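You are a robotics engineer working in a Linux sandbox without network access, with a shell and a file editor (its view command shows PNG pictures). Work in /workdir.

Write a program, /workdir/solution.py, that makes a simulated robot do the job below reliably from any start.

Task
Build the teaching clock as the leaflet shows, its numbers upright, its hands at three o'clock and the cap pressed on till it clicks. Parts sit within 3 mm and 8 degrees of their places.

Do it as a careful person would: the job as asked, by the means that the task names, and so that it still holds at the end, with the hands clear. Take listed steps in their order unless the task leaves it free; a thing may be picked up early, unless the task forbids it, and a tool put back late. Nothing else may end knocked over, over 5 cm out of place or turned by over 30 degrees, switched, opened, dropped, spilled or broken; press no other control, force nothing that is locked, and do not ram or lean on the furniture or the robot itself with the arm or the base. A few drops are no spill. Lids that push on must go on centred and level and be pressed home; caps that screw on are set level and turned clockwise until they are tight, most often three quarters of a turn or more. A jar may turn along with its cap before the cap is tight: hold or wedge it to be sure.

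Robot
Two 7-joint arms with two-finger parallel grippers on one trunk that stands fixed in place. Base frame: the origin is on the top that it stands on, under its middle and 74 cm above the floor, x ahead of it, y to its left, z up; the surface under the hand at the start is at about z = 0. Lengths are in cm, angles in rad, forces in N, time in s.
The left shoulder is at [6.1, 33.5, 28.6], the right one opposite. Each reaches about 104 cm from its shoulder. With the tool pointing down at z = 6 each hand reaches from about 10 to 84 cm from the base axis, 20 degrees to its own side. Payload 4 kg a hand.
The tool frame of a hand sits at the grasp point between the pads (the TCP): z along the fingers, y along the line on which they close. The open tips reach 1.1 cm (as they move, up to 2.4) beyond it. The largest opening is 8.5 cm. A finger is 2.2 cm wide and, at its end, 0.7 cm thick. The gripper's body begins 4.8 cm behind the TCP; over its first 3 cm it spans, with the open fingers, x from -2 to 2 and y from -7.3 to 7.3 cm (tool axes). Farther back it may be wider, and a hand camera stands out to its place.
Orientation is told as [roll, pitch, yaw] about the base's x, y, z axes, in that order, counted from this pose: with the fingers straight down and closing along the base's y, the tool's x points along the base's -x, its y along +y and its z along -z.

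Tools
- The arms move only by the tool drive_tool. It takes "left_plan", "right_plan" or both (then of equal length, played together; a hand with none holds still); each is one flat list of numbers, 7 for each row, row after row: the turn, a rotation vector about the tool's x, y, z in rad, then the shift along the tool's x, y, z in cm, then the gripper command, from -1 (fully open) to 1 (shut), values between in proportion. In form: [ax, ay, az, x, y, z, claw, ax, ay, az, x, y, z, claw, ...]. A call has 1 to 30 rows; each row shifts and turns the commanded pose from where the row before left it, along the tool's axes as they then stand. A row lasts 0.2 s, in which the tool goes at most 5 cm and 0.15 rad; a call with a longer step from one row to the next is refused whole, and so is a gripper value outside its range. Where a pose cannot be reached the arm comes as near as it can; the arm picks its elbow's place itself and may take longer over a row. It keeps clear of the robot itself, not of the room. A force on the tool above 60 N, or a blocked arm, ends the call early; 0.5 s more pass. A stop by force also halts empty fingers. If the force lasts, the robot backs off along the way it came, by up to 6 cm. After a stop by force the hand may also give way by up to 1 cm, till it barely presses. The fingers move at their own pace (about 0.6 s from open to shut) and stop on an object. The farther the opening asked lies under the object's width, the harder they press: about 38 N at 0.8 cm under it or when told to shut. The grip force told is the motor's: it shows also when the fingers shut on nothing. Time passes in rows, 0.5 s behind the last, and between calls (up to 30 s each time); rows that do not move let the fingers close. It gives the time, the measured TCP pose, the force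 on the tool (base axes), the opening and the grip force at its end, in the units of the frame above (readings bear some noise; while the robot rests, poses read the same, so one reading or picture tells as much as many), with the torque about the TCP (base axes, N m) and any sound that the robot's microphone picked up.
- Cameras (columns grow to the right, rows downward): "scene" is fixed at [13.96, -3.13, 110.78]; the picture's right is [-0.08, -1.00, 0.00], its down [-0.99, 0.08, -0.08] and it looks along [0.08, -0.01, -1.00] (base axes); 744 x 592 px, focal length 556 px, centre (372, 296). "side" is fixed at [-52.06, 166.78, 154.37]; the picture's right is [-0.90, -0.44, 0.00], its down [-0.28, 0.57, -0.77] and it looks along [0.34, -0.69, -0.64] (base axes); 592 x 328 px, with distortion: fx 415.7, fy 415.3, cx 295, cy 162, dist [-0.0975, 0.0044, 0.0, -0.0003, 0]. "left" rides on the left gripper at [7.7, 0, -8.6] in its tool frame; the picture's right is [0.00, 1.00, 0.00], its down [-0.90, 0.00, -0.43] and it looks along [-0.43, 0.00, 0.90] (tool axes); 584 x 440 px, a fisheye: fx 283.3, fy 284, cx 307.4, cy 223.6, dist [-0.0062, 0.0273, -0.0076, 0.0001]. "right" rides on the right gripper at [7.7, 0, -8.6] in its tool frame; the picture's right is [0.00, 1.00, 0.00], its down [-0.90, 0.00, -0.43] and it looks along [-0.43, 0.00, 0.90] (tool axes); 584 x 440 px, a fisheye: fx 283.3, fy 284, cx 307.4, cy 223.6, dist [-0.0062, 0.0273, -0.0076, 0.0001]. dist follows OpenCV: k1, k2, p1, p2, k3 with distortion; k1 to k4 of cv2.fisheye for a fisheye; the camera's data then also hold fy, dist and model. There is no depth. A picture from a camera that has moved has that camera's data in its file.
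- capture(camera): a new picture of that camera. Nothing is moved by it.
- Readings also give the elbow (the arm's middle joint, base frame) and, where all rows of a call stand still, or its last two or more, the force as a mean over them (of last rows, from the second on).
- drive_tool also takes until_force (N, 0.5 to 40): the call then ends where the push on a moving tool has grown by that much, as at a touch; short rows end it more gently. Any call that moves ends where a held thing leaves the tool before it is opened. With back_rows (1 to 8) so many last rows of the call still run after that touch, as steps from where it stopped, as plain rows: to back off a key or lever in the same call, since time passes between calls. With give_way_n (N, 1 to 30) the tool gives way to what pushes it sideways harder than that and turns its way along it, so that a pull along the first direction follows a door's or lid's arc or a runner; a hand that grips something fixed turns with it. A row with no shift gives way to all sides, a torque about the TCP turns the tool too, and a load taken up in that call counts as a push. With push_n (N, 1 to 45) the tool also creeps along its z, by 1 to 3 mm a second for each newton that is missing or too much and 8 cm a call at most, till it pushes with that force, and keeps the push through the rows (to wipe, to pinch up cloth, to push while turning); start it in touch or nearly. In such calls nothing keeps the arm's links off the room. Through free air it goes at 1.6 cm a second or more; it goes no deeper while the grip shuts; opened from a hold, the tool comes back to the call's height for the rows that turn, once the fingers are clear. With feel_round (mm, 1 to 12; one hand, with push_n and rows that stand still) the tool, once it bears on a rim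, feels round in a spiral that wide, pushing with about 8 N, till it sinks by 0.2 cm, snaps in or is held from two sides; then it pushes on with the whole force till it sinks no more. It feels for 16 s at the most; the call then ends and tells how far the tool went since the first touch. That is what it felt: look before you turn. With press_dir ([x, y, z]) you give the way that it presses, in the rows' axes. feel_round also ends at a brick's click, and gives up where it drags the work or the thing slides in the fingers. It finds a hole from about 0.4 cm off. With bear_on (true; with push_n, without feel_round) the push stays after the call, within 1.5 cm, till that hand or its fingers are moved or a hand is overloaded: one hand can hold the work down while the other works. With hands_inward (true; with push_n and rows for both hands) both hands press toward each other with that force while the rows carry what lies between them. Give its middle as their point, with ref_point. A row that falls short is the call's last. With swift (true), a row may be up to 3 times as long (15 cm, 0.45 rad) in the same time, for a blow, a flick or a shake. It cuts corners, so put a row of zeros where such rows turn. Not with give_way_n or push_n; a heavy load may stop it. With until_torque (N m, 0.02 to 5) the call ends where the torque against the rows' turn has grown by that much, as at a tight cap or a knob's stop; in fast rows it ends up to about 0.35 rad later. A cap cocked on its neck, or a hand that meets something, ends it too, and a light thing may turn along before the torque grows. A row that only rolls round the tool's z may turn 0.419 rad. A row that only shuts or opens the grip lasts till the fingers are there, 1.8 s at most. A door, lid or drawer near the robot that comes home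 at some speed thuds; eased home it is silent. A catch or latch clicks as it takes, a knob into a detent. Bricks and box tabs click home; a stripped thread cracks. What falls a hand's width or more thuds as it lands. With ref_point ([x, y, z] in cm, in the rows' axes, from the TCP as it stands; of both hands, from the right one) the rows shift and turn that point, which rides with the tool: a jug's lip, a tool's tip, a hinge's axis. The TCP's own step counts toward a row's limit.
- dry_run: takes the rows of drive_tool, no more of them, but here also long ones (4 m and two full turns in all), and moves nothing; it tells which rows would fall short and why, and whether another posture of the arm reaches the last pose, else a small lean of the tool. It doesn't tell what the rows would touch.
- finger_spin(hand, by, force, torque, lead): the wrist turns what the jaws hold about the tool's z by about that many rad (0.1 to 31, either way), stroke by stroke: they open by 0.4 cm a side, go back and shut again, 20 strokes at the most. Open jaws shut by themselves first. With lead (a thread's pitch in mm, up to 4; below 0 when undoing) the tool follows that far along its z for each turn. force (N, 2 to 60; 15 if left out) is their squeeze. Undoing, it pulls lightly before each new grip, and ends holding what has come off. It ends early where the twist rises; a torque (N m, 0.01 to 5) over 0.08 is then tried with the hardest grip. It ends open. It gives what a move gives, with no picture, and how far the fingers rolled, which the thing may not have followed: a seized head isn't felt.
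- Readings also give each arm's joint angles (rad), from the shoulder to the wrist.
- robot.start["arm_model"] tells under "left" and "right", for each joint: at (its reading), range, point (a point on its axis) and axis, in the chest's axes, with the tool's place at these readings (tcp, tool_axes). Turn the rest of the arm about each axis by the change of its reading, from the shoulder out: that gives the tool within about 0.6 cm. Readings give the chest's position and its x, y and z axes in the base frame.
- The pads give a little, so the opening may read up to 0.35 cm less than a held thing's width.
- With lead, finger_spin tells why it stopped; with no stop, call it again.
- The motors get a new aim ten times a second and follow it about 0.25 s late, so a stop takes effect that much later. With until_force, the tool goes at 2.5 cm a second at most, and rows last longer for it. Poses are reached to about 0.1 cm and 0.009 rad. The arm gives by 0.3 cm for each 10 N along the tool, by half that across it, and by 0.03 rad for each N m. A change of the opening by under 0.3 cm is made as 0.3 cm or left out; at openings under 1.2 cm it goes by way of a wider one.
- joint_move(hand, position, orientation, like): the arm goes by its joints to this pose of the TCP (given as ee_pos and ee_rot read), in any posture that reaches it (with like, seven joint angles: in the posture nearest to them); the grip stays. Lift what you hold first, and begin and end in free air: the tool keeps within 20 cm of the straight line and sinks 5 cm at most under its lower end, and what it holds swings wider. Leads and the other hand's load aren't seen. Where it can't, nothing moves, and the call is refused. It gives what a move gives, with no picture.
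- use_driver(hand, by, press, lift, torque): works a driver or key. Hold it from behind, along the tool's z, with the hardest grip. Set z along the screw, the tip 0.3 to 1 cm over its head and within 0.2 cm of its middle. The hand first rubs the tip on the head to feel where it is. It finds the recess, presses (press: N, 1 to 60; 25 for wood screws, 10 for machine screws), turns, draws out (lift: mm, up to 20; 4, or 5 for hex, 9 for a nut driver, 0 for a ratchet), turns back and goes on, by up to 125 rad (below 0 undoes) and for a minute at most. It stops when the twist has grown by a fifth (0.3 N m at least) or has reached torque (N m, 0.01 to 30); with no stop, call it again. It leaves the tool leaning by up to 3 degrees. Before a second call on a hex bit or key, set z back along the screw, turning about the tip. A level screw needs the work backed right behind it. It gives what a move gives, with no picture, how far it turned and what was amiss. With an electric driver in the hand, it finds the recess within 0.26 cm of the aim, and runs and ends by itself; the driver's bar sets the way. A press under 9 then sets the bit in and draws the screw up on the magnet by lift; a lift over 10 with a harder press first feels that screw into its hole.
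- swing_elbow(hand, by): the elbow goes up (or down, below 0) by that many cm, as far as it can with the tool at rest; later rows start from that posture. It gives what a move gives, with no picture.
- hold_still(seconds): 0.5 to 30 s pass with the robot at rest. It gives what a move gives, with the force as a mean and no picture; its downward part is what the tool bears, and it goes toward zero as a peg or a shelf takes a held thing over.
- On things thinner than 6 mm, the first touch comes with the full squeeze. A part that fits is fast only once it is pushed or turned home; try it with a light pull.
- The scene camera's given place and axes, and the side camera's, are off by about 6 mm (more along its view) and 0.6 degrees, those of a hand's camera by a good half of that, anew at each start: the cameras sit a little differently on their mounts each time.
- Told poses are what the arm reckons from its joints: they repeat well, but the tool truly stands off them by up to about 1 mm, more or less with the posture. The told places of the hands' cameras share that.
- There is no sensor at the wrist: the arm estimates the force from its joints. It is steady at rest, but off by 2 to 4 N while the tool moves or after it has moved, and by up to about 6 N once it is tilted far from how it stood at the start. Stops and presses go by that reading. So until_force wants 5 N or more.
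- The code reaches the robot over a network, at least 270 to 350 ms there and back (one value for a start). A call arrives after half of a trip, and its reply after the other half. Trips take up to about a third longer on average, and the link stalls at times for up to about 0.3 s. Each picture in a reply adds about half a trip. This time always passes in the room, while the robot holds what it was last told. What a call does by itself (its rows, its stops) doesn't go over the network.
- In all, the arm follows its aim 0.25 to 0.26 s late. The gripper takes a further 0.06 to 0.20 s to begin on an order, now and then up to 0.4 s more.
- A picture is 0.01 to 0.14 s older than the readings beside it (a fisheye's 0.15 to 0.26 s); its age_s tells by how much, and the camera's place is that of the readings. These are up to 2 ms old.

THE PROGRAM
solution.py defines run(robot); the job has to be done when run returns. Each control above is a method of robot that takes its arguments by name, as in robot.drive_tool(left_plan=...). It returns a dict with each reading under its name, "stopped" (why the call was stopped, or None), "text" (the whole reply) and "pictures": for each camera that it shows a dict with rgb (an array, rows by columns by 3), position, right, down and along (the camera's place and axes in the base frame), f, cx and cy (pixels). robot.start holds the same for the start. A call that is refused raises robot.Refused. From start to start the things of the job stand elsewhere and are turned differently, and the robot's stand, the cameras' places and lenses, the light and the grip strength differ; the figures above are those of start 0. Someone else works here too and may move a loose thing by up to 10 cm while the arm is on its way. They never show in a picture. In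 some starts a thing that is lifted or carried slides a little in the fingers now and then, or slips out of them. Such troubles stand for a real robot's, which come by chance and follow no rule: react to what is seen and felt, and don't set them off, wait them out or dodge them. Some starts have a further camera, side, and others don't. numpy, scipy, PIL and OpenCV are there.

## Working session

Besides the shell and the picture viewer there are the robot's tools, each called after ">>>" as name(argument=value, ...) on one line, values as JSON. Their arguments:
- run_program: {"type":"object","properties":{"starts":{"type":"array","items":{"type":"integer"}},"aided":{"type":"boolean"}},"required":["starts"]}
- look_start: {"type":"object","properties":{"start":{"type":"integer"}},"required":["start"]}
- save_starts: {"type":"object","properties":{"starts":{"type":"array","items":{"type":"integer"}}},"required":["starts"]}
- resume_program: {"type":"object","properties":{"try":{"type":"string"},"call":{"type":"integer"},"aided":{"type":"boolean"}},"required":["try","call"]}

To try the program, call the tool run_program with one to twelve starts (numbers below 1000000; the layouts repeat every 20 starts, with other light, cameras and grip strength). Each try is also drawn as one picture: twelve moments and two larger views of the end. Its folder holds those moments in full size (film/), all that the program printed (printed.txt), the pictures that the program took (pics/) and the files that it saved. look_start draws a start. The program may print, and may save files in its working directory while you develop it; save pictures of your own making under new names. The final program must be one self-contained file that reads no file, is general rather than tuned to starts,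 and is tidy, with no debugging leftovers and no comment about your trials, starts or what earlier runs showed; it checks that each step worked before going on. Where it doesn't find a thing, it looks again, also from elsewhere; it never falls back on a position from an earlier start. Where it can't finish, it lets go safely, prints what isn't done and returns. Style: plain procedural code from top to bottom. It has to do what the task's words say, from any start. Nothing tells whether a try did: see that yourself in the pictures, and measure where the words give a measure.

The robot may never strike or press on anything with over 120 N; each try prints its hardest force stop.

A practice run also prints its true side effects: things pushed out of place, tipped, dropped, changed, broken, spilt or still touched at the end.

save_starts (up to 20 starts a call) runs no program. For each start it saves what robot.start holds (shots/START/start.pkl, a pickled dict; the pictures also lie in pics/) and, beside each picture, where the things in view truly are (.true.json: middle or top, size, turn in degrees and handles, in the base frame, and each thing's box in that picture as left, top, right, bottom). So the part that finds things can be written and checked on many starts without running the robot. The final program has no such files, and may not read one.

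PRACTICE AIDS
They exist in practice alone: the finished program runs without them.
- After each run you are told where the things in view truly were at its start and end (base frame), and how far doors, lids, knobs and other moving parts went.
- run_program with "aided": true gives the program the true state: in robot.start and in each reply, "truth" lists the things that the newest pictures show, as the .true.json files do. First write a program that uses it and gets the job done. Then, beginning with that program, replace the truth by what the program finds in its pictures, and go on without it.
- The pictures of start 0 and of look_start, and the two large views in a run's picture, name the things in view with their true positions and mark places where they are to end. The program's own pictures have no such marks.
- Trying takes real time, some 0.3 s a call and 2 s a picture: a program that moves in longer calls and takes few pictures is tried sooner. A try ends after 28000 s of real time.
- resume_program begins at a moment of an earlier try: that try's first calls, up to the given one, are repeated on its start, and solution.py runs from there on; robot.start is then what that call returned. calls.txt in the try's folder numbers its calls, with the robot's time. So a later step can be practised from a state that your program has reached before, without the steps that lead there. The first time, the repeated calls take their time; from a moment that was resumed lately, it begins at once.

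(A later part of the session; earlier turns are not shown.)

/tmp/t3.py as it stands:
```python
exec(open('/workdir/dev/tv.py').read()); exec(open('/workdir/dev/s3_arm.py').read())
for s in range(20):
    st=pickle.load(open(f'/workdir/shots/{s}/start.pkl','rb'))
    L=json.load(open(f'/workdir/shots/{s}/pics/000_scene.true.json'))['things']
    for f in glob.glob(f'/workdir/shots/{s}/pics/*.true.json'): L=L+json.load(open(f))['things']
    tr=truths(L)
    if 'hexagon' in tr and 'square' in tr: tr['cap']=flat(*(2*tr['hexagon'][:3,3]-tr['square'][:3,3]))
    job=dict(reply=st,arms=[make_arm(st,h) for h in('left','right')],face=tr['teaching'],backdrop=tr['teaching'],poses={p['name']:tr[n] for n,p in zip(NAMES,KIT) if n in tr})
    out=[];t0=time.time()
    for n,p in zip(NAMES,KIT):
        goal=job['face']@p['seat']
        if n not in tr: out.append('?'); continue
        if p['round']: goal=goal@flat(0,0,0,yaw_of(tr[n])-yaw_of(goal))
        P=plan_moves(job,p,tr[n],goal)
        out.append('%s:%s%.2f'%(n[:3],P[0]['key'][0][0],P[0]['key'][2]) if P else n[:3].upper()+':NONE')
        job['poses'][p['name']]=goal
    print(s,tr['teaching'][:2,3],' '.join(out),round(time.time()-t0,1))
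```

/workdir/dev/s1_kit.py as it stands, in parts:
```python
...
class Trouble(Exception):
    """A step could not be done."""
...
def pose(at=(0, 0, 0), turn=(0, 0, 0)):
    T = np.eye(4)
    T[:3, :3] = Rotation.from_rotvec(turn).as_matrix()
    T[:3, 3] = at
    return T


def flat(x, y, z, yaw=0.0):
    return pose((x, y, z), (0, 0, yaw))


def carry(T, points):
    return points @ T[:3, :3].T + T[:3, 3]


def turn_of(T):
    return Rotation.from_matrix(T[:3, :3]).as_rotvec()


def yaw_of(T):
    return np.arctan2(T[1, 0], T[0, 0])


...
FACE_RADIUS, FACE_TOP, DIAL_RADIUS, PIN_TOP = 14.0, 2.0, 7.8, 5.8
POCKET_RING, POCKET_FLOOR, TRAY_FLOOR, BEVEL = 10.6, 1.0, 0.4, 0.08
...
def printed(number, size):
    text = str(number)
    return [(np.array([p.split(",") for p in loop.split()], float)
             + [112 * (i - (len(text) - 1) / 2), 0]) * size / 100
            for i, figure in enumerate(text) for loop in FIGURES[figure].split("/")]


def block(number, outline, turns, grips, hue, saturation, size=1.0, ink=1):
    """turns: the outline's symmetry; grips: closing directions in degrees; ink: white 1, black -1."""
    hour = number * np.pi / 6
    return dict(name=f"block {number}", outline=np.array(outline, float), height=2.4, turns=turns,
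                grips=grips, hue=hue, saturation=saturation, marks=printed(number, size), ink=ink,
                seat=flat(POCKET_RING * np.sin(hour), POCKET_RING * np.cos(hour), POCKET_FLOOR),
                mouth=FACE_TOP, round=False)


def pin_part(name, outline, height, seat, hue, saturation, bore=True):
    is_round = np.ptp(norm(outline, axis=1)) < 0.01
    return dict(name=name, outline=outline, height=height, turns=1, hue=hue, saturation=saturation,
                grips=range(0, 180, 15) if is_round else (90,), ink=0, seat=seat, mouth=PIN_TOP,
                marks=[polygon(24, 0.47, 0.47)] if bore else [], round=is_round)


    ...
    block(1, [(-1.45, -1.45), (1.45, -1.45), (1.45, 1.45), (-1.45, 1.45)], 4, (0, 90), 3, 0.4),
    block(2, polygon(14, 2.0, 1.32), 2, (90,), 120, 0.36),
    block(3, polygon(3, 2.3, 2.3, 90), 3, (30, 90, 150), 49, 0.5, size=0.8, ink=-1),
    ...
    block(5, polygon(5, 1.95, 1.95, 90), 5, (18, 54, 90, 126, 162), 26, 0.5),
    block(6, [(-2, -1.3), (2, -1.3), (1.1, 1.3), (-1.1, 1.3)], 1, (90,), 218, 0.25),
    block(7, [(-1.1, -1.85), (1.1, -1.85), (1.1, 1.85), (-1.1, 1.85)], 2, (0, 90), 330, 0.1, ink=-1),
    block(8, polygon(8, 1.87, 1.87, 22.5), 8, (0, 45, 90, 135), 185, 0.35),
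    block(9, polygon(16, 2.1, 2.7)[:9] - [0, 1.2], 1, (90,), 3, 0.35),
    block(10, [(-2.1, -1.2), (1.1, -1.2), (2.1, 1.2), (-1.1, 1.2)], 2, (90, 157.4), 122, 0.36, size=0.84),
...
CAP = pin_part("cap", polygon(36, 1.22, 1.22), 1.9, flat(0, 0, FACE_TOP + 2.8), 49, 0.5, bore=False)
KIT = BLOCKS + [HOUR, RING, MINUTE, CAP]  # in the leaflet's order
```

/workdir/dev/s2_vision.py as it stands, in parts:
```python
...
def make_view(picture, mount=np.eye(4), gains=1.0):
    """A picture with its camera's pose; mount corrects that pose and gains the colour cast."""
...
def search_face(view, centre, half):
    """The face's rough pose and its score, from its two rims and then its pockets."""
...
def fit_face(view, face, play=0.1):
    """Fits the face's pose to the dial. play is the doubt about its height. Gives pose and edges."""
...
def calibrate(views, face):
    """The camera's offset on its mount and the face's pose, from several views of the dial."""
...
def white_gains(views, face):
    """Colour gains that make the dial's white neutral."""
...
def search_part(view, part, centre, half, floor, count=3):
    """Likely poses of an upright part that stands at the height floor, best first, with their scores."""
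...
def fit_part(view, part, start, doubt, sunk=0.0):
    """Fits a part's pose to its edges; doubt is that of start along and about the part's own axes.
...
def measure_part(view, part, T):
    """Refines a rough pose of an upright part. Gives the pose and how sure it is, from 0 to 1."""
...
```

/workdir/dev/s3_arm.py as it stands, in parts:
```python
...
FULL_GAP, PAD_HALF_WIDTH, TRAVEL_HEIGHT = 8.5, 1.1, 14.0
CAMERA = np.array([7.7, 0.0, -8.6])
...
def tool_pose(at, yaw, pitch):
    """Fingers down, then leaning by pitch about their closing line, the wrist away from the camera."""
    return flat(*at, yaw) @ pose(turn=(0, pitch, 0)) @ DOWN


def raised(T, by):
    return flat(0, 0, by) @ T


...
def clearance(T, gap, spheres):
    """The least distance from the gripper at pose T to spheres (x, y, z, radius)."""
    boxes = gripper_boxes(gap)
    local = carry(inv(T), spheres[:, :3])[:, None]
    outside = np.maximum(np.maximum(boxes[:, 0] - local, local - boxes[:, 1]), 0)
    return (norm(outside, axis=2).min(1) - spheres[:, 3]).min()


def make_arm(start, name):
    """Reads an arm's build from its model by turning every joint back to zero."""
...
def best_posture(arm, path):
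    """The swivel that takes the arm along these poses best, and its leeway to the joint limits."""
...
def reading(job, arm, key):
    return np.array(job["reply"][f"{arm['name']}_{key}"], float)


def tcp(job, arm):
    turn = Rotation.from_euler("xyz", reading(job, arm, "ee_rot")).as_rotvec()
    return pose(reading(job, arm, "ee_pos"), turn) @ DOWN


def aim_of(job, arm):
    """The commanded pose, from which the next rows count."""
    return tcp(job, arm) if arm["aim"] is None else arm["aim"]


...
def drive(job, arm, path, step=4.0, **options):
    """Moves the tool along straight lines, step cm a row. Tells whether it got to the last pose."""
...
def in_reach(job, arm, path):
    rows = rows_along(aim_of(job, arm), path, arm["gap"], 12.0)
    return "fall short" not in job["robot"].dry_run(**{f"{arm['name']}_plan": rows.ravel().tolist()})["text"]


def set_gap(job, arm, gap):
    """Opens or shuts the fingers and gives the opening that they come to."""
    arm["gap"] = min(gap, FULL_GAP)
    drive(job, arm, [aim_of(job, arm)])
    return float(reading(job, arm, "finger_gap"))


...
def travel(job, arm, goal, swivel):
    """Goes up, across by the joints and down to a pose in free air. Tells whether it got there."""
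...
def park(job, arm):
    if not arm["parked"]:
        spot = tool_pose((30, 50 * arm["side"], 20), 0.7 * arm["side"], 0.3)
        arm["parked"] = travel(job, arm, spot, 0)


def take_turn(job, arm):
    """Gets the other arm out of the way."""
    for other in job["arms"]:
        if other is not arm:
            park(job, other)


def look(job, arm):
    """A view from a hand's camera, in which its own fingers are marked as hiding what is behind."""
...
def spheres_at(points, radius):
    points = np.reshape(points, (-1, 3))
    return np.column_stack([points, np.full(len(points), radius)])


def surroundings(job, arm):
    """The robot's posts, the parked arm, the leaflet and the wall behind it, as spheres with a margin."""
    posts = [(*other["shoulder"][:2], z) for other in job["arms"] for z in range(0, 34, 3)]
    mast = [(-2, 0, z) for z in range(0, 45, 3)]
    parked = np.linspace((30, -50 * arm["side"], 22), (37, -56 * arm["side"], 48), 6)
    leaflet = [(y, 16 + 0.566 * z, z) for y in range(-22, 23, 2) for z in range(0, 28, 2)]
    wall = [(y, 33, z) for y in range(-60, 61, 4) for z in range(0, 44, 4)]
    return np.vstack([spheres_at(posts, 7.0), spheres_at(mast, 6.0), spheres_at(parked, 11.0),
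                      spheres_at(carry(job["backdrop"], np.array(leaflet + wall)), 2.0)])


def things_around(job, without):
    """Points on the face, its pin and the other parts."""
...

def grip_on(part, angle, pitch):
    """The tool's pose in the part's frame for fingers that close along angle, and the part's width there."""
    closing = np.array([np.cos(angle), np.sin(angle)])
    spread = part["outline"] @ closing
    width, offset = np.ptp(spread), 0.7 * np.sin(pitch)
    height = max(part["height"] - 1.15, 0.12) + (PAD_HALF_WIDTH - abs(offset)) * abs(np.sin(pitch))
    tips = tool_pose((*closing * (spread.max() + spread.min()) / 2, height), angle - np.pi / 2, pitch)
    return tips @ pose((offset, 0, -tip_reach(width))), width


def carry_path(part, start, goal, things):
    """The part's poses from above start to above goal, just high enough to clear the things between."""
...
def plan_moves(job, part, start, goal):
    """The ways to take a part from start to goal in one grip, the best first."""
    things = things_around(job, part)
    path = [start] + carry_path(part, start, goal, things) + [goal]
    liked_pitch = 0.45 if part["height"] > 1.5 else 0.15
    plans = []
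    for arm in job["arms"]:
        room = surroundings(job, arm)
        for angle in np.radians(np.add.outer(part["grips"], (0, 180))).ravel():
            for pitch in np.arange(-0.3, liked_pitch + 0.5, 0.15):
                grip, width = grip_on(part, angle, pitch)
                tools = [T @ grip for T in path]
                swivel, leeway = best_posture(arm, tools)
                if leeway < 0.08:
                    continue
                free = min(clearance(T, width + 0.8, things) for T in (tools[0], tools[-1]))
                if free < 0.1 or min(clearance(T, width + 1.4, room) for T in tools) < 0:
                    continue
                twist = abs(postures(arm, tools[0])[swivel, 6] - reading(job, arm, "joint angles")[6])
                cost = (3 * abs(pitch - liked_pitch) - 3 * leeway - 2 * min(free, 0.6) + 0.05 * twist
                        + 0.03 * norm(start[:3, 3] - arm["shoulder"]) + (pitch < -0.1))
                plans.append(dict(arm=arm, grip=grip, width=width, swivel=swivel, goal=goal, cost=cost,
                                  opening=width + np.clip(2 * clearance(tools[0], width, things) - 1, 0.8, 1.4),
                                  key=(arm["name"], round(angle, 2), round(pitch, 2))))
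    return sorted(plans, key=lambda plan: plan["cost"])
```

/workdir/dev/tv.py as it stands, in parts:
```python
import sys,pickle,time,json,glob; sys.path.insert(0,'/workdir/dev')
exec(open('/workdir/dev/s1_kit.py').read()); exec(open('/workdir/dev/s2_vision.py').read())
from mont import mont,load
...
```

```bash
cd /workdir; ls runs/005_start17/pics | head -5; ls runs/005_start17/pics | wc -l; python3 - <<'E'
import re
p='/workdir/dev/s1_kit.py'; s=open(p).read()
s=s.replace('''def block(number, outline, turns, grips, hue, saturation, size=1.0, ink=1):
    """turns: the outline's symmetry; grips: closing directions in degrees; ink: white 1, black -1."""''','''def block(number, outline, turns, grips, hue, saturation, size=1.0, ink=1, spare=()):
    """turns: the outline's symmetry; grips, spare: closing directions in degrees; ink: white 1, black -1."""''')
s=s.replace('grips=grips, hue=hue, saturation=saturation, marks=printed(number, size), ink=ink,','grips=grips, spare=spare, hue=hue, saturation=saturation, marks=printed(number, size), ink=ink,')
s=s.replace('grips=range(0, 180, 15) if is_round else (90,), ink=0,','grips=range(0, 180, 15) if is_round else (90,), spare=(), ink=0,')
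s=s.replace('2, (90,), 120, 0.36)','2, (90,), 120, 0.36, spare=(0,))')
s=s.replace('1, (90,), 218, 0.25)','1, (90,), 218, 0.25, spare=(0,))')
s=s.replace('1, (90,), 3, 0.35)','1, (90,), 3, 0.35, spare=(0,))')
open(p,'w').write(s)
p='/workdir/dev/s3_arm.py'; s=open(p).read()
s=s.replace('''    spread = part["outline"] @ closing
    width, offset = np.ptp(spread), 0.7 * np.sin(pitch)
''','''    spread = part["outline"] @ closing
    touched = [part["outline"][abs(spread - end) < 0.03].mean(0) for end in (spread.min(), spread.max())]
    width, offset = np.ptp(spread), 0.7 * np.sin(pitch)
''')
s=s.replace("tips = tool_pose((*closing * (spread.max() + spread.min()) / 2, height), angle - np.pi / 2, pitch)","tips = tool_pose((*np.mean(touched, 0), height), angle - np.pi / 2, pitch)")
s=s.replace('''        for angle in np.radians(np.add.outer(part["grips"], (0, 180))).ravel():
''','''        for degrees in np.add.outer([*part["grips"], *part["spare"]], (0, 180)).ravel():
''')
s=s.replace("grip_on(part, angle, pitch)\n                tools","grip_on(part, np.radians(degrees), pitch)\n                tools")
s=s.replace('+ (pitch < -0.1))','+ (pitch < -0.1) + (degrees % 180 in part["spare"]))')
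s=s.replace('round(angle, 2), round(pitch, 2)','degrees, round(pitch, 2)')
open(p,'w').write(s)
E
cat > dev/s4_job.py <<'E'


# ---------------------------------------------------------------- looking around

def scene_view(job):
    for arm in job["arms"]:
        park(job, arm)
    return make_view(job["robot"].capture(camera="scene")["pictures"]["scene"], gains=job["scene_gains"])


def viewpoints(job, arms, point, distance):
    """Tool poses from which a hand's camera looks down on point, the best first."""
    found = []
    for arm in arms:
        room = surroundings(job, arm)
        for yaw in np.arange(-1.6, 1.7, 0.4):
            for pitch in (0.25, 0.45, 0.65):
                T = tool_pose(point, yaw, pitch) @ pose(np.array([0.24, 0, -0.97]) * distance - CAMERA)
                swivel, leeway = best_posture(arm, [T, raised(T, max(TRAVEL_HEIGHT - T[2, 3], 0))])
                if leeway > 0.1 and clearance(T, FULL_GAP, room) > 0:
                    cost = pitch - leeway + 0.2 * abs(yaw) + 0.03 * norm(point - arm["shoulder"])
                    found.append(dict(arm=arm, tool=T, swivel=swivel, yaw=yaw, cost=cost))
    return sorted(found, key=lambda viewpoint: viewpoint["cost"])


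def look_from(job, choices):
    """The view from the first of these viewpoints that the arm gets to, or None."""
    for viewpoint in choices[:4]:
        arm = viewpoint["arm"]
        take_turn(job, arm)
        arm["gap"] = FULL_GAP
        if travel(job, arm, viewpoint["tool"], viewpoint["swivel"]):
            return look(job, arm)
    return None


def look_at(job, spot, attempt=0, distance=23.0):
    """Looks down on a spot of the table; each attempt does so from another side."""
    choices = viewpoints(job, job["arms"], np.r_[spot[:2], 1.0], distance)
    side = (0, 1.2, -1.2)[attempt % 3]
    return look_from(job, sorted(choices, key=lambda choice: choice["cost"] + 0.6 * abs(choice["yaw"] - side)))


def table_spots(first):
    spots = np.array([(x, y) for x in (18, 36, 52) for y in range(-54, 55, 18)], float)
    return spots[np.argsort(norm(spots - first[:2], axis=1))]


def set_face(job, face):
    job["face"] = flat(*face[:2, 3], 0, yaw_of(face))
    for part in KIT:
        if part["name"] in job["done"]:
            job["poses"][part["name"]] = job["face"] @ part["seat"]


def find_face(job, scene):
    """Finds the face in the scene camera's view, or else with a hand's camera, and looks at it closely."""
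    face, score = search_face(scene, (35, 0), 30)
    if score < 0.6:
        face, score = search_face(scene_view(job), (35, 0), 30)
    spots = [face[:2, 3]] * 2 * (score >= 0.6) if face is not None else []
    for attempt, spot in enumerate([*spots, *table_spots((30, 0))]):
        if job["backdrop"] is None and score >= 0.6:
            job["backdrop"] = face
        view = look_at(job, spot, attempt, 26.0)
        face, score = search_face(view, spot, 12) if view else (None, 0)
        if score > 0.5:
            face, edges = fit_face(view, face, play=0.5)
            if len(edges["points"]) > 80:
                return set_face(job, face)
    raise Trouble("the clock face was not found")


def calibrate_camera(job, arm):
    """Learns how this hand's camera sits on its mount and its colour cast, from views of the dial."""
    views = []
    for yaw, distance, shift in ((0, 25, 0), (-0.8, 18, 3), (0.8, 18, -3), (1.6, 20, 2), (0, 18, 0), (-0.4, 22, -2)):
        choices = viewpoints(job, [arm], job["face"][:3, 3] + (0, shift, FACE_TOP), distance)
        view = look_from(job, sorted(choices, key=lambda c: c["cost"] + 2 * abs(c["yaw"] - yaw * arm["side"])))
        views += [view] if view else []
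        mount, face = calibrate(views, job["face"]) if len(views) >= 4 else (None, None)
        if mount is not None:
            for view in views:
                view["T"] = view["told"] @ mount
            arm["mount"], arm["gains"] = mount, white_gains(views, face)
            return set_face(job, face)
    raise Trouble(f"the {arm['name']} hand's camera did not see the dial well enough")


def on_leaflet(job, T):
    x, y, _ = carry(inv(job["backdrop"]), T[:3, 3])
    return abs(x) < 24 and y > 15.5


def floors_at(job, T):
    return (FACE_TOP,) if norm(T[:2, 3] - job["face"][:2, 3]) < FACE_RADIUS else (0.0, TRAY_FLOOR)


def standing_pose(job, view, part, rough):
    """The part's pose on the floor beneath it, if the view shows it upright near the rough pose."""
    T, sure = measure_part(view, part, rough)
    floor = min(floors_at(job, T), key=lambda z: abs(z - T[2, 3]))
    if sure < 0.72 or abs(floor - T[2, 3]) > 0.7 or on_leaflet(job, T):
        return None
    ray = carry(T, np.array([0, 0, part["height"]])) - view["T"][:3, 3]
    return flat(*(T[:3, 3] + ray / ray[2] * (floor - T[2, 3])), yaw_of(T))


def refresh(job, view, spot, half, target):
    """Checks the places of the loose parts around a spot, and looks for those that are not there."""
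    for part in KIT:
        known = job["poses"].get(part["name"])
        if part["name"] in job["done"] or known is not None and norm(known[:2, 3] - spot[:2]) > half:
            continue
        T = None if known is None else standing_pose(job, view, part, known)
        if T is None:
            floors = [TRAY_FLOOR] + [FACE_TOP] * bool(norm(spot[:2] - job["face"][:2, 3]) < FACE_RADIUS + half)
            rough = [found for z in floors for found in search_part(view, part, spot[:2], half + 2, z, 2)]
            tries = (standing_pose(job, view, part, T) for T, _ in sorted(rough, key=lambda found: -found[1]))
            T = next((T for T in tries if T is not None), None)
        if T is not None:
            job["poses"][part["name"]] = T
            job["last_seen"][part["name"]] = T[:2, 3]
        elif part is target:
            job["poses"].pop(part["name"], None)


def scene_spots(job, view, part):
    found = search_part(view, part, (32, 5), 62, TRAY_FLOOR, 5)
    return [T[:2, 3] for T, _ in found if not on_leaflet(job, T)][:3]


def spots_to_search(job, part):
    last = job["last_seen"].get(part["name"])
    if last is not None:
        yield from (last, last)
    yield from scene_spots(job, scene_view(job), part)
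    yield from table_spots(job["face"][:2, 3] if last is None else last)


def locate(job, part):
    """Looks for a part where it was last seen, where the scene camera suggests, and then everywhere."""
    if part["name"] in job["poses"]:
        return
    for attempt, spot in enumerate(spots_to_search(job, part)):
        view = look_at(job, spot, attempt)
        if view:
            refresh(job, view, spot, 15, part)
        if part["name"] in job["poses"]:
            return
    raise Trouble(f"the {part['name']} was not found")


# ---------------------------------------------------------------- moving a part

def holds(job, plan):
    return abs(reading(job, plan["arm"], "finger_gap") - plan["width"]) < 0.55


def let_go(job, plan):
    arm = plan["arm"]
    set_gap(job, arm, plan["width"] + 0.8)
    drive(job, arm, [raised(aim_of(job, arm), 3.0)], step=1.0)


def pick(job, part, plan):
    """Takes a last look from just above the part and grips it. Gives its pose in the tool's frame."""
    arm, name = plan["arm"], part["name"]
    planned = job["poses"][name]
    lift = 4.3 - max(part["height"] - 1.15, 0)
    take_turn(job, arm)
    arm["gap"] = plan["opening"]
    if not travel(job, arm, raised(planned @ plan["grip"], lift), plan["swivel"]):
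        job["barred"].add((name, plan["key"]))
        return None
    refresh(job, look(job, arm), planned[:2, 3], 9, part)
    start = job["poses"].get(name)
    if start is None or norm(start[:2, 3] - planned[:2, 3]) > 1 or abs(yaw_of(inv(planned) @ start)) > 0.15:
        return None
    things, tool = things_around(job, part), start @ plan["grip"]
    if clearance(tool, plan["opening"], things) <= 0:
        return None
    whole_way = [start, *carry_path(part, start, plan["goal"], things), plan["goal"]]
    if not in_reach(job, arm, [T @ plan["grip"] for T in whole_way]):
        job["barred"].add((name, plan["key"]))
        return None
    if drive(job, arm, [raised(tool, lift - 0.5), tool], step=0.4, until_force=10):
        set_gap(job, arm, 0)
        if holds(job, plan):
            return inv(tcp(job, arm)) @ start
        set_gap(job, arm, plan["opening"])
    drive(job, arm, [raised(tool, lift)], step=1.0)
    return None


def held_pose(view, part, expected):
    """The pose of the part in the fingers, which may have slid; None if the view does not show it."""
    doubt = (0.5, 0.5, 0.05, 0.02, 0.02, 0.001 if part["round"] else 0.2)
    T, rim, marks = fit_part(view, part, expected, doubt)
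    return T if rim > 0.4 and marks > 0.4 else None


def insert(job, part, plan, hold):
    """Lines the held part up with its seat by sight and lowers it in. Tells whether it went in."""
    arm = plan["arm"]
    for _ in range(5):
        if not holds(job, plan):
            return False
        view = look(job, arm)
        seen = held_pose(view, part, tcp(job, arm) @ hold)
        if seen is not None:
            hold = inv(tcp(job, arm)) @ seen
        face, edges = fit_face(view, job["face"])
        if len(edges["points"]) < 30:
            face = job["face"]
        set_face(job, face)
        goal = face @ part["seat"]
        if part["round"]:
            goal = goal @ flat(0, 0, 0, yaw_of(inv(goal) @ tcp(job, arm) @ hold))
        tool, depth = goal @ inv(hold), part["mouth"] - part["seat"][2, 3]
        off = inv(goal) @ tcp(job, arm) @ hold
        if norm(off[:2, 3]) > 0.4 or norm(turn_of(off)) > 0.06:
            drive(job, arm, [raised(tool, max(off[2, 3], depth + 0.6))], step=1.0)
            continue
        drive(job, arm, [raised(tool, depth + 0.35)], step=1.0)
        drive(job, arm, [raised(tool, 0.05)], step=0.15, until_force=9)
        if tcp(job, arm)[2, 3] - tool[2, 3] < depth - 0.55 and holds(job, plan):
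            return True
        drive(job, arm, [raised(tool, depth + 0.8)], step=1.0)
    return False


def is_seated(job, view, part):
    face, edges = fit_face(view, job["face"])
    seat = (face if len(edges["points"]) >= 30 else job["face"]) @ part["seat"]
    sunk = FACE_TOP - POCKET_FLOOR if part["ink"] else 0.0
    T, rim, marks = fit_part(view, part, seat, (0.3, 0.3, 0.3, 0.03, 0.03, 0.001 if part["round"] else 0.2), sunk)
    off = inv(seat) @ T
    return rim > 0.35 and norm(off[:2, 3]) < 0.3 and abs(off[2, 3]) < 0.4 and norm(turn_of(off)) < 0.1


def install(job, part):
    name = part["name"]
    for _ in range(10):
        locate(job, part)
        start, goal = job["poses"][name], job["face"] @ part["seat"]
        if part["round"]:
            goal = flat(*goal[:3, 3], yaw_of(start))
        plans = [plan for plan in plan_moves(job, part, start, goal) if (name, plan["key"]) not in job["barred"]]
        if not plans:
            raise Trouble(f"the {name} is out of reach")
        plan = plans[0]
        arm = plan["arm"]
        hold = pick(job, part, plan)
        if hold is None:
            continue
        path = carry_path(part, job["poses"].pop(name), goal, things_around(job, part))
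        drive(job, arm, [T @ inv(hold) for T in path], step=3.0)
        inserted = insert(job, part, plan, hold)
        job["last_seen"][name] = (tcp(job, arm) @ hold)[:2, 3]
        if inserted and part is CAP:
            drive(job, arm, [raised(tcp(job, arm), -2.2)], step=0.1, until_force=40)
            drive(job, arm, [raised(tcp(job, arm), 0.0)])
        let_go(job, plan)
        if inserted and is_seated(job, look(job, arm), part):
            job["done"].add(name)
            return set_face(job, job["face"])
    raise Trouble(f"the {name} did not go into its place")


def run(robot):
    job = dict(robot=robot, reply=robot.start, arms=[make_arm(robot.start, name) for name in ("left", "right")],
               face=None, backdrop=None, scene_gains=1.0, poses={}, last_seen={}, done=set(), barred=set())
    try:
        picture = robot.start["pictures"]["scene"]
        find_face(job, make_view(picture))
        for arm in job["arms"]:
            calibrate_camera(job, arm)
        job["scene_gains"] = white_gains([make_view(picture)], job["face"])
        scene = make_view(picture, gains=job["scene_gains"])
        for part in KIT:
            for spot in scene_spots(job, scene, part)[:1]:
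                job["last_seen"][part["name"]] = spot
        for part in KIT:
            locate(job, part)
        for part in KIT:
            install(job, part)
    except Trouble as trouble:
        print("Not finished:", trouble)
    for arm in job["arms"]:
        park(job, arm)
E
cat > dev/hooks.py <<'E'


# ================================================================ dev hooks
import pickle, time, sys, traceback
np.set_printoptions(precision=2, suppress=True, linewidth=200)
LOG = []
DEV = dict(n=0, truth={}, job=None)
NAMES = ['square','oval','triangle','diamond','pentagon','trapezium','oblong','octagon','half-round','slanted','hexagon','round','hour','spacer','minute','cap']
def _p6(T): return None if T is None else np.r_[T[:3,3], np.degrees(turn_of(T))]
class _Robot:
    def __init__(s, r): s.r = r; s.start = r.start; s.Refused = r.Refused
    def __getattr__(s, k):
        f = getattr(s.r, k)
        def g(**kw):
            DEV['n'] += 1
            who = '<'.join(fr.name for fr in traceback.extract_stack()[-2:-8:-1] if fr.name not in ('drive','w','_run','run','<module>'))
            try: r = f(**kw)
            except s.r.Refused as e:
                DEV['n'] -= 1; print('   REFUSED', k, who, e); raise
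            if k == 'capture':
                job = DEV['job']; c = kw['camera']; arm = [a for a in job['arms'] if a['name'] == c] if job else []
                LOG.append(dict(n=DEV['n'], camera=c, who=who, truth=r.get('truth'), reply={a: b for a, b in job['reply'].items() if a not in ('pictures','truth','arm_model')} if job else None,
                    pic={a: b for a, b in r['pictures'][c].items() if a != 'rgb'}, mount=arm[0]['mount'] if arm else np.eye(4), gains=arm[0]['gains'] if arm else 1.0,
                    face=job and job['face'], poses=job and dict(job['poses']), part=DEV.get('part')))
                print(f"  #{DEV['n']} PIC{len(LOG)} {c} {who}")
            elif k == 'dry_run':
                if 'short' in r['text']: print(f"  #{DEV['n']} dry", r['text'][:300])
            else:
                h = kw.get('hand') or ('left' if 'left_plan' in kw else 'right')
                extra = {a: b for a, b in r.items() if not a.startswith(('left_','right_','chest','truth','pictures','text','time','stopped'))}
                print(f"  #{DEV['n']} t{r['time_s']:.0f} {k[:5]} {h[0]} {who[:34]}", np.array(r[h+'_ee_pos']), 'F', np.array(r[h+'_wrist_force']), 'gap', r[h+'_finger_gap'], r[h+'_gripper_force'], *([np.array(r[h+'_joint angles'])] if k == 'joint_move' else []), r['stopped'] or '', extra or '')
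                if DEV.get('text') or 'click' in r['text'] or 'thud' in r['text']: print('     TEXT', r['text'][:260].replace('\n', ' | '), '...', r['text'][-200:].replace('\n', ' | '))
            return r
        return g
def _wrap(name, show):
    f = globals().get(name)
    if f is None: return
    def w(*a, **k):
        if a and isinstance(a[0], dict) and 'robot' in a[0]: DEV['job'] = a[0]
        if name == 'install': DEV['part'] = a[1]['name']; print('=====', a[1]['name'])
        r = f(*a, **k); show(r, *a, **k); return r
    globals()[name] = w
_wrap('install', lambda *a: 0)
_wrap('look', lambda *a: 0)
_wrap('scene_view', lambda *a: 0)
_wrap('calibrate_camera', lambda r, job, arm: print('CAL', arm['name'], _p6(arm['mount']), arm['gains'], _p6(job['face'])))
_wrap('plan_moves', lambda r, job, part, s, g, *a: print('  plan', part['name'], _p6(s), len(r), [(p['key'][0], float(p['key'][1]), float(p['key'][2]), int(p['swivel']), round(float(p['cost']), 2)) for p in r[:2]]))
_wrap('pick', lambda r, *a: print('  pick', 'ok' if r is not None else 'FAILED'))
_wrap('held_pose', lambda r, view, part, e: print('  held', None if r is None else _p6(inv(e) @ r)))
_wrap('is_seated', lambda r, *a: print('  seated', r))
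_wrap('insert', lambda r, *a: print('  insert', r))
def _fp(r, view, part, start, doubt, sunk=0.0, **k):
    who = traceback.extract_stack()[-3].name
    if who in ('held_pose', 'is_seated'): print('    fit', who, _p6(inv(start) @ r[0]), np.round(r[1:], 2))
    LOG[-1].setdefault('fits', []).append((who, part['name'], start, r))
_wrap('fit_part', _fp)
def _ff(r, view, face, **k):
    if traceback.extract_stack()[-3].name != '<listcomp>': print('    face', _p6(inv(face) @ r[0]), len(r[1]['points']))
_wrap('fit_face', _ff)
def _rf(r, job, view, spot, half, target):
    old = LOG[-1]['poses']
    print('    saw', target['name'], _p6(job['poses'].get(target['name'])), {k: str(_p6(v)[[0,1,2,5]]) for k, v in job['poses'].items() if k not in old or norm(old[k][:3,3]-v[:3,3]) > .35})
_wrap('refresh', _rf)
_run = run
def run(robot):
    try: _run(_Robot(robot))
    finally:
        pickle.dump(LOG, open('log.pk', 'wb')); print('cpu', time.process_time())
E
cat > dev/build.sh <<'E'
#!/bin/sh
cd /workdir/dev
cat s1_kit.py s2_vision.py s3_arm.py s4_job.py > ../solution.py
[ "$1" = final ] || cat hooks.py $1 >> ../solution.py
python3 -m py_compile ../solution.py && wc -l ../solution.py; rm -rf ../__pycache__
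E
chmod +x dev/build.sh; dev/build.sh; python3 /tmp/t3.py | grep -E '^(4|9|11) '
```

```text
000_left.json
000_left.png
000_right.json
000_right.png
000_scene.json
132
1093 ../solution.py
4 [21.8 12. ] squ:r0.45 ova:l0.45 tri:r0.45 dia:l0.75 pen:l0.60 tra:r0.60 obl:l0.60 oct:r0.45 hal:r0.45 sla:r0.60 hex:r0.45 rou:l0.45 hou:l-0.15 spa:l0.15 min:r0.15 cap:r0.45 4.5
9 [21.8 12. ] squ:r0.45 ova:l0.45 tri:r0.45 dia:l0.75 pen:l0.75 tra:r0.60 obl:l0.60 oct:r0.45 hal:l0.90 sla:r0.45 hex:r0.45 rou:l0.45 hou:l0.60 spa:l0.15 min:r0.15 cap:r0.45 4.5
11 [22.   6.8] squ:r0.45 ova:l0.45 tri:r0.45 dia:l0.60 pen:l0.75 tra:r0.45 obl:l0.45 oct:r0.45 hal:l0.75 sla:r0.60 hex:r0.45 rou:l0.45 hou:l0.60 spa:l0.15 min:r0.15 cap:r0.45 4.6
```

>>> run_program(starts=[16], aided=true)

```text
start 16: the program crashed; ended at 0 s after 0 calls; force stops 0; side effects: none; picture: runs/006_start16/film.png
truly, at the start (base frame, cm): teaching clock face middle [36.8, 7.0, 2.9], turned -90.0 degrees; oblong number block middle [37.9, 43.4, 1.6], turned -70.0 degrees; oval number block middle [37.9, 36.5, 1.6], turned -125.0 degrees; round number block middle [37.9, 29.6, 1.6], turned -40.0 degrees; pentagon number block middle [31.2, 43.4, 1.6], turned -105.0 degrees; half-round number block middle [31.1, 36.6, 1.6], turned -60.0 degrees; diamond number block middle [31.0, 29.6, 1.6], turned -15.0 degrees; hexagon number block middle [38.4, -19.2, 1.6], turned -110.0 degrees; triangle number block middle [39.5, -25.9, 1.6], turned -70.0 degrees; octagon number block middle [39.5, -32.9, 1.6], turned -145.0 degrees; square number block middle [31.5, -19.7, 1.6], turned -50.0 degrees; trapezium number block middle [32.0, -26.6, 1.6], turned -105.0 degrees; slanted number block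 middle [32.6, -33.5, 1.6], turned -75.0 degrees; hour hand middle [44.8, 39.7, 0.9], turned -180.0 degrees; spacer ring middle [44.8, 29.7, 0.8], turned -90.0 degrees; minute hand middle [46.0, -27.8, 0.9], turned 5.0 degrees
truly, at the end (base frame, cm): teaching clock face middle [36.8, 7.0, 2.9], turned -90.0 degrees; oblong number block middle [37.9, 43.4, 1.6], turned -70.0 degrees; oval number block middle [37.9, 36.5, 1.6], turned -125.0 degrees; round number block middle [37.9, 29.6, 1.6], turned -40.0 degrees; pentagon number block middle [31.2, 43.4, 1.6], turned -105.0 degrees; half-round number block middle [31.1, 36.6, 1.6], turned -60.0 degrees; diamond number block middle [31.0, 29.6, 1.6], turned -15.0 degrees; hexagon number block middle [38.4, -19.2, 1.6], turned -110.0 degrees; triangle number block middle [39.5, -25.9, 1.6], turned -70.0 degrees; octagon number block middle [39.5, -32.9, 1.6], turned -145.0 degrees; square number block middle [31.5, -19.7, 1.6], turned -50.0 degrees; trapezium number block middle [32.0, -26.6, 1.6], turned -105.0 degrees; slanted number block middle [32.6, -33.5, 1.6], turned -75.0 degrees; hour hand middle [44.8, 39.7, 0.9], turned -180.0 degrees; spacer ring middle [44.8, 29.7, 0.8], turned -90.0 degrees; minute hand middle [46.0, -27.8, 0.9], turned 5.0 degrees
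cpu 0.47021816
Traceback (most recent call last):
  File "solution.py", line 1091, in run
    try: _run(_Robot(robot))
         ~~~~^^^^^^^^^^^^^^^
  File "solution.py", line 1010, in run
    find_face(job, make_view(picture))
    ~~~~~~~~~^^^^^^^^^^^^^^^^^^^^^^^^^
  File "solution.py", line 795, in find_face
    spots = [face[:2, 3]] * 2 * (score >= 0.6) if face is not None else []
            ~~~~~~~~~~~~~~~~~~^~~~~~~~~~~~~~~~
TypeError: can't multiply sequence by non-int of type 'numpy.bool'
```

```bash
cd /workdir; python3 - <<'E'
p='/workdir/dev/s4_job.py'; s=open(p).read()
a=s.index('def find_face'); b=s.index('def calibrate_camera')
s=s[:a]+'''def find_face(job, scene):
    """Finds the face with the scene camera, or else with a hand's camera, and looks at it closely."""
    face, score = search_face(scene, (35, 0), 30)
    if score < 0.6:
        face, score = search_face(scene_view(job), (35, 0), 30)
    for attempt, spot in enumerate([(20, 0), (20, 20), (20, -20)] * 2):
        if score >= 0.6:
            spot = face[:2, 3]
            job.setdefault("backdrop", face)
        view = look_at(job, spot, attempt, 26.0)
        face, score = search_face(view, spot, 20) if view else (None, 0)
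        if score >= 0.6:
            face, edges = fit_face(view, face, play=0.5)
            if len(edges["points"]) > 80:
                job.setdefault("backdrop", face)
                return set_face(job, face)
    raise Trouble("the clock face was not found")


'''+s[b:]
s=s.replace('face=None, backdrop=None, ','face=None, ')
open(p,'w').write(s)
p='/workdir/dev/s3_arm.py'; s=open(p).read()
s=s.replace('''    return np.vstack([spheres_at(posts, 7.0), spheres_at(mast, 6.0), spheres_at(parked, 11.0),
                      spheres_at(carry(job["backdrop"], np.array(leaflet + wall)), 2.0)])''','''    behind = carry(job["backdrop"], np.array(leaflet + wall)) if "backdrop" in job else []
    return np.vstack([spheres_at(posts, 7.0), spheres_at(mast, 6.0), spheres_at(parked, 11.0), spheres_at(behind, 2.0)])''')
open(p,'w').write(s)
E
dev/build.sh
```

```text
1094 ../solution.py
```

>>> run_program(starts=[16], aided=true)

```text
start 16: the program ran to its end; ended at 917 s after 411 calls; force stops 0; side effects: none; picture: runs/007_start16/film.png
truly, at the start (base frame, cm): teaching clock face middle [36.8, 7.0, 2.9], turned -90.0 degrees; oblong number block middle [37.9, 43.4, 1.6], turned -70.0 degrees; oval number block middle [37.9, 36.5, 1.6], turned -125.0 degrees; round number block middle [37.9, 29.6, 1.6], turned -40.0 degrees; pentagon number block middle [31.2, 43.4, 1.6], turned -105.0 degrees; half-round number block middle [31.1, 36.6, 1.6], turned -60.0 degrees; diamond number block middle [31.0, 29.6, 1.6], turned -15.0 degrees; hexagon number block middle [38.4, -19.2, 1.6], turned -110.0 degrees; triangle number block middle [39.5, -25.9, 1.6], turned -70.0 degrees; octagon number block middle [39.5, -32.9, 1.6], turned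 -145.0 degrees; square number block middle [31.5, -19.7, 1.6], turned -50.0 degrees; trapezium number block middle [32.0, -26.6, 1.6], turned -105.0 degrees; slanted number block middle [32.6, -33.5, 1.6], turned -75.0 degrees; hour hand middle [44.8, 39.7, 0.9], turned -180.0 degrees; spacer ring middle [44.8, 29.7, 0.8], turned -90.0 degrees; minute hand middle [46.0, -27.8, 0.9], turned 5.0 degrees
truly, at the end (base frame, cm): teaching clock face middle [36.8, 7.0, 2.9], turned -90.0 degrees; oblong number block middle [27.6, 12.2, 2.2], turned -90.0 degrees; oval number block middle [42.1, -2.2, 2.2], turned -90.0 degrees; round number block middle [47.4, 7.0, 2.2], turned -90.0 degrees; pentagon number block middle [27.8, 1.7, 2.2], turned -90.0 degrees; half-round number block middle [37.0, 17.7, 2.2], turned -90.0 degrees; diamond number block middle [31.5, -2.2, 2.2], turned -90.0 degrees; hexagon number block middle [46.0, 12.3, 2.2], turned -89.0 degrees; triangle number block middle [37.4, -3.6, 2.2], turned -90.0 degrees; octagon number block middle [31.4, 16.2, 2.2], turned -89.0 degrees; square number block middle [46.0, 1.8, 2.2], turned -90.0 degrees; trapezium number block middle [26.2, 6.9, 2.2], turned -90.0 degrees; slanted number block middle [42.1, 16.3, 2.2], turned -90.0 degrees; hour hand middle [36.8, 5.7, 2.5], turned -180.0 degrees; spacer ring middle [36.8, 7.0, 3.4], turned -90.0 degrees; minute hand middle [39.4, 7.0, 4.2], turned -90.0 degrees
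  7.38] F [ 0.7  0.  -1. ] gap 3.84 0.0  {"right joints allow a turn about the tool's z of": [6.283, -0.698]}
  #396 PIC90 right look<pick<install
    saw cap [ 47.34 -16.95   0.4    0.     0.     0.  ] {}
  #398 t890 drive r pick<install [ 48.14 -16.75   3.82] F [-0.7  0.6 -2. ] gap 3.84 0.1  {"right joints allow a turn about the tool's z of": [6.283, -0.698]}
  #399 t891 drive r set_gap<pick<install [ 48.15 -16.74   3.86] F [-0.6  0.6 -1.8] gap 2.52 32.1  {"right joints allow a turn about the tool's z of": [6.283, -0.698]}
  pick ok
  #400 t895 drive r install [37.69  7.19 10.06] F [-1.2  0.7 -2.1] gap 2.52 31.8  {"right joints allow a turn about the tool's z of": [6.109, -1.047]}
  #401 PIC91 right look<insert<install
    fit held_pose [-0.09  0.03  0.    0.22  0.24 -0.  ] [1. 1.]
  held [-0.09  0.03  0.    0.22  0.24 -0.  ]
    face [-0.06 -0.05  0.03  0.04  0.21  0.09] 122
  #402 t896 drive r insert<install [37.63  7.18  9.63] F [-1.1  0.1 -2. ] gap 2.52 31.8  {"right joints allow a turn about the tool's z of": [6.109, -1.047]}
  #403 t899 drive r insert<install [37.61  7.22  8.43] F [-3.  0.  2.] gap 2.52 32.1  {"right joints allow a turn about the tool's z of": [6.109, -1.047]}
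  insert True
  #404 t904 drive r install [37.77  7.28  7.36] F [-3.5 -3.2 21.5] gap 2.56 31.7  {"right joints allow a turn about the tool's z of": [6.109, -1.047], 'heard': 'snap'}
  #405 t905 drive r install [37.77  7.28  7.36] F [-3.4 -3.2 21.7] gap 2.56 31.8  {"right joints allow a turn about the tool's z of": [6.109, -1.047]}
  #406 t907 drive r set_gap<let_go<install [37.77  7.28  7.35] F [-0.9  0.4 -0.5] gap 3.24 0.0  {"right joints allow a turn about the tool's z of": [6.109, -1.047]}
  #407 t909 drive r let_go<install [37.62  7.13  9.18] F [-0.4  0.3 -0.6] gap 3.24 0.1  {"right joints allow a turn about the tool's z of": [6.109, -1.047]}
  #408 PIC92 right look<install
    face [-0.01 -0.   -0.02 -0.01  0.18 -0.01] 128
    fit is_seated [-0.01 -0.05  0.13 -0.09  0.46 -0.  ] [0.95 1.  ]
  seated True
  #409 t910 drive r rise<travel<park [37.61  7.13 14.03] F [ 0.6 -0.6 -0.2] gap 3.24 0.1  {"right joints allow a turn about the tool's z of": [6.109, -1.047]}
  #410 t916 joint r travel<park<_run_code [ 29.99 -49.99  20.02] F [-1.6 -0.1  0. ] gap 3.24 0.0 [-1.44  0.66 -1.25  1.86  0.48  1.37  2.45]  
  #411 t917 drive r travel<park [ 30.01 -49.98  20.02] F [-1.6 -0.2  0. ] gap 3.24 0.0  {"right joints allow a turn about the tool's z of": [6.283, -1.396]}
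cpu 28.275903686
```

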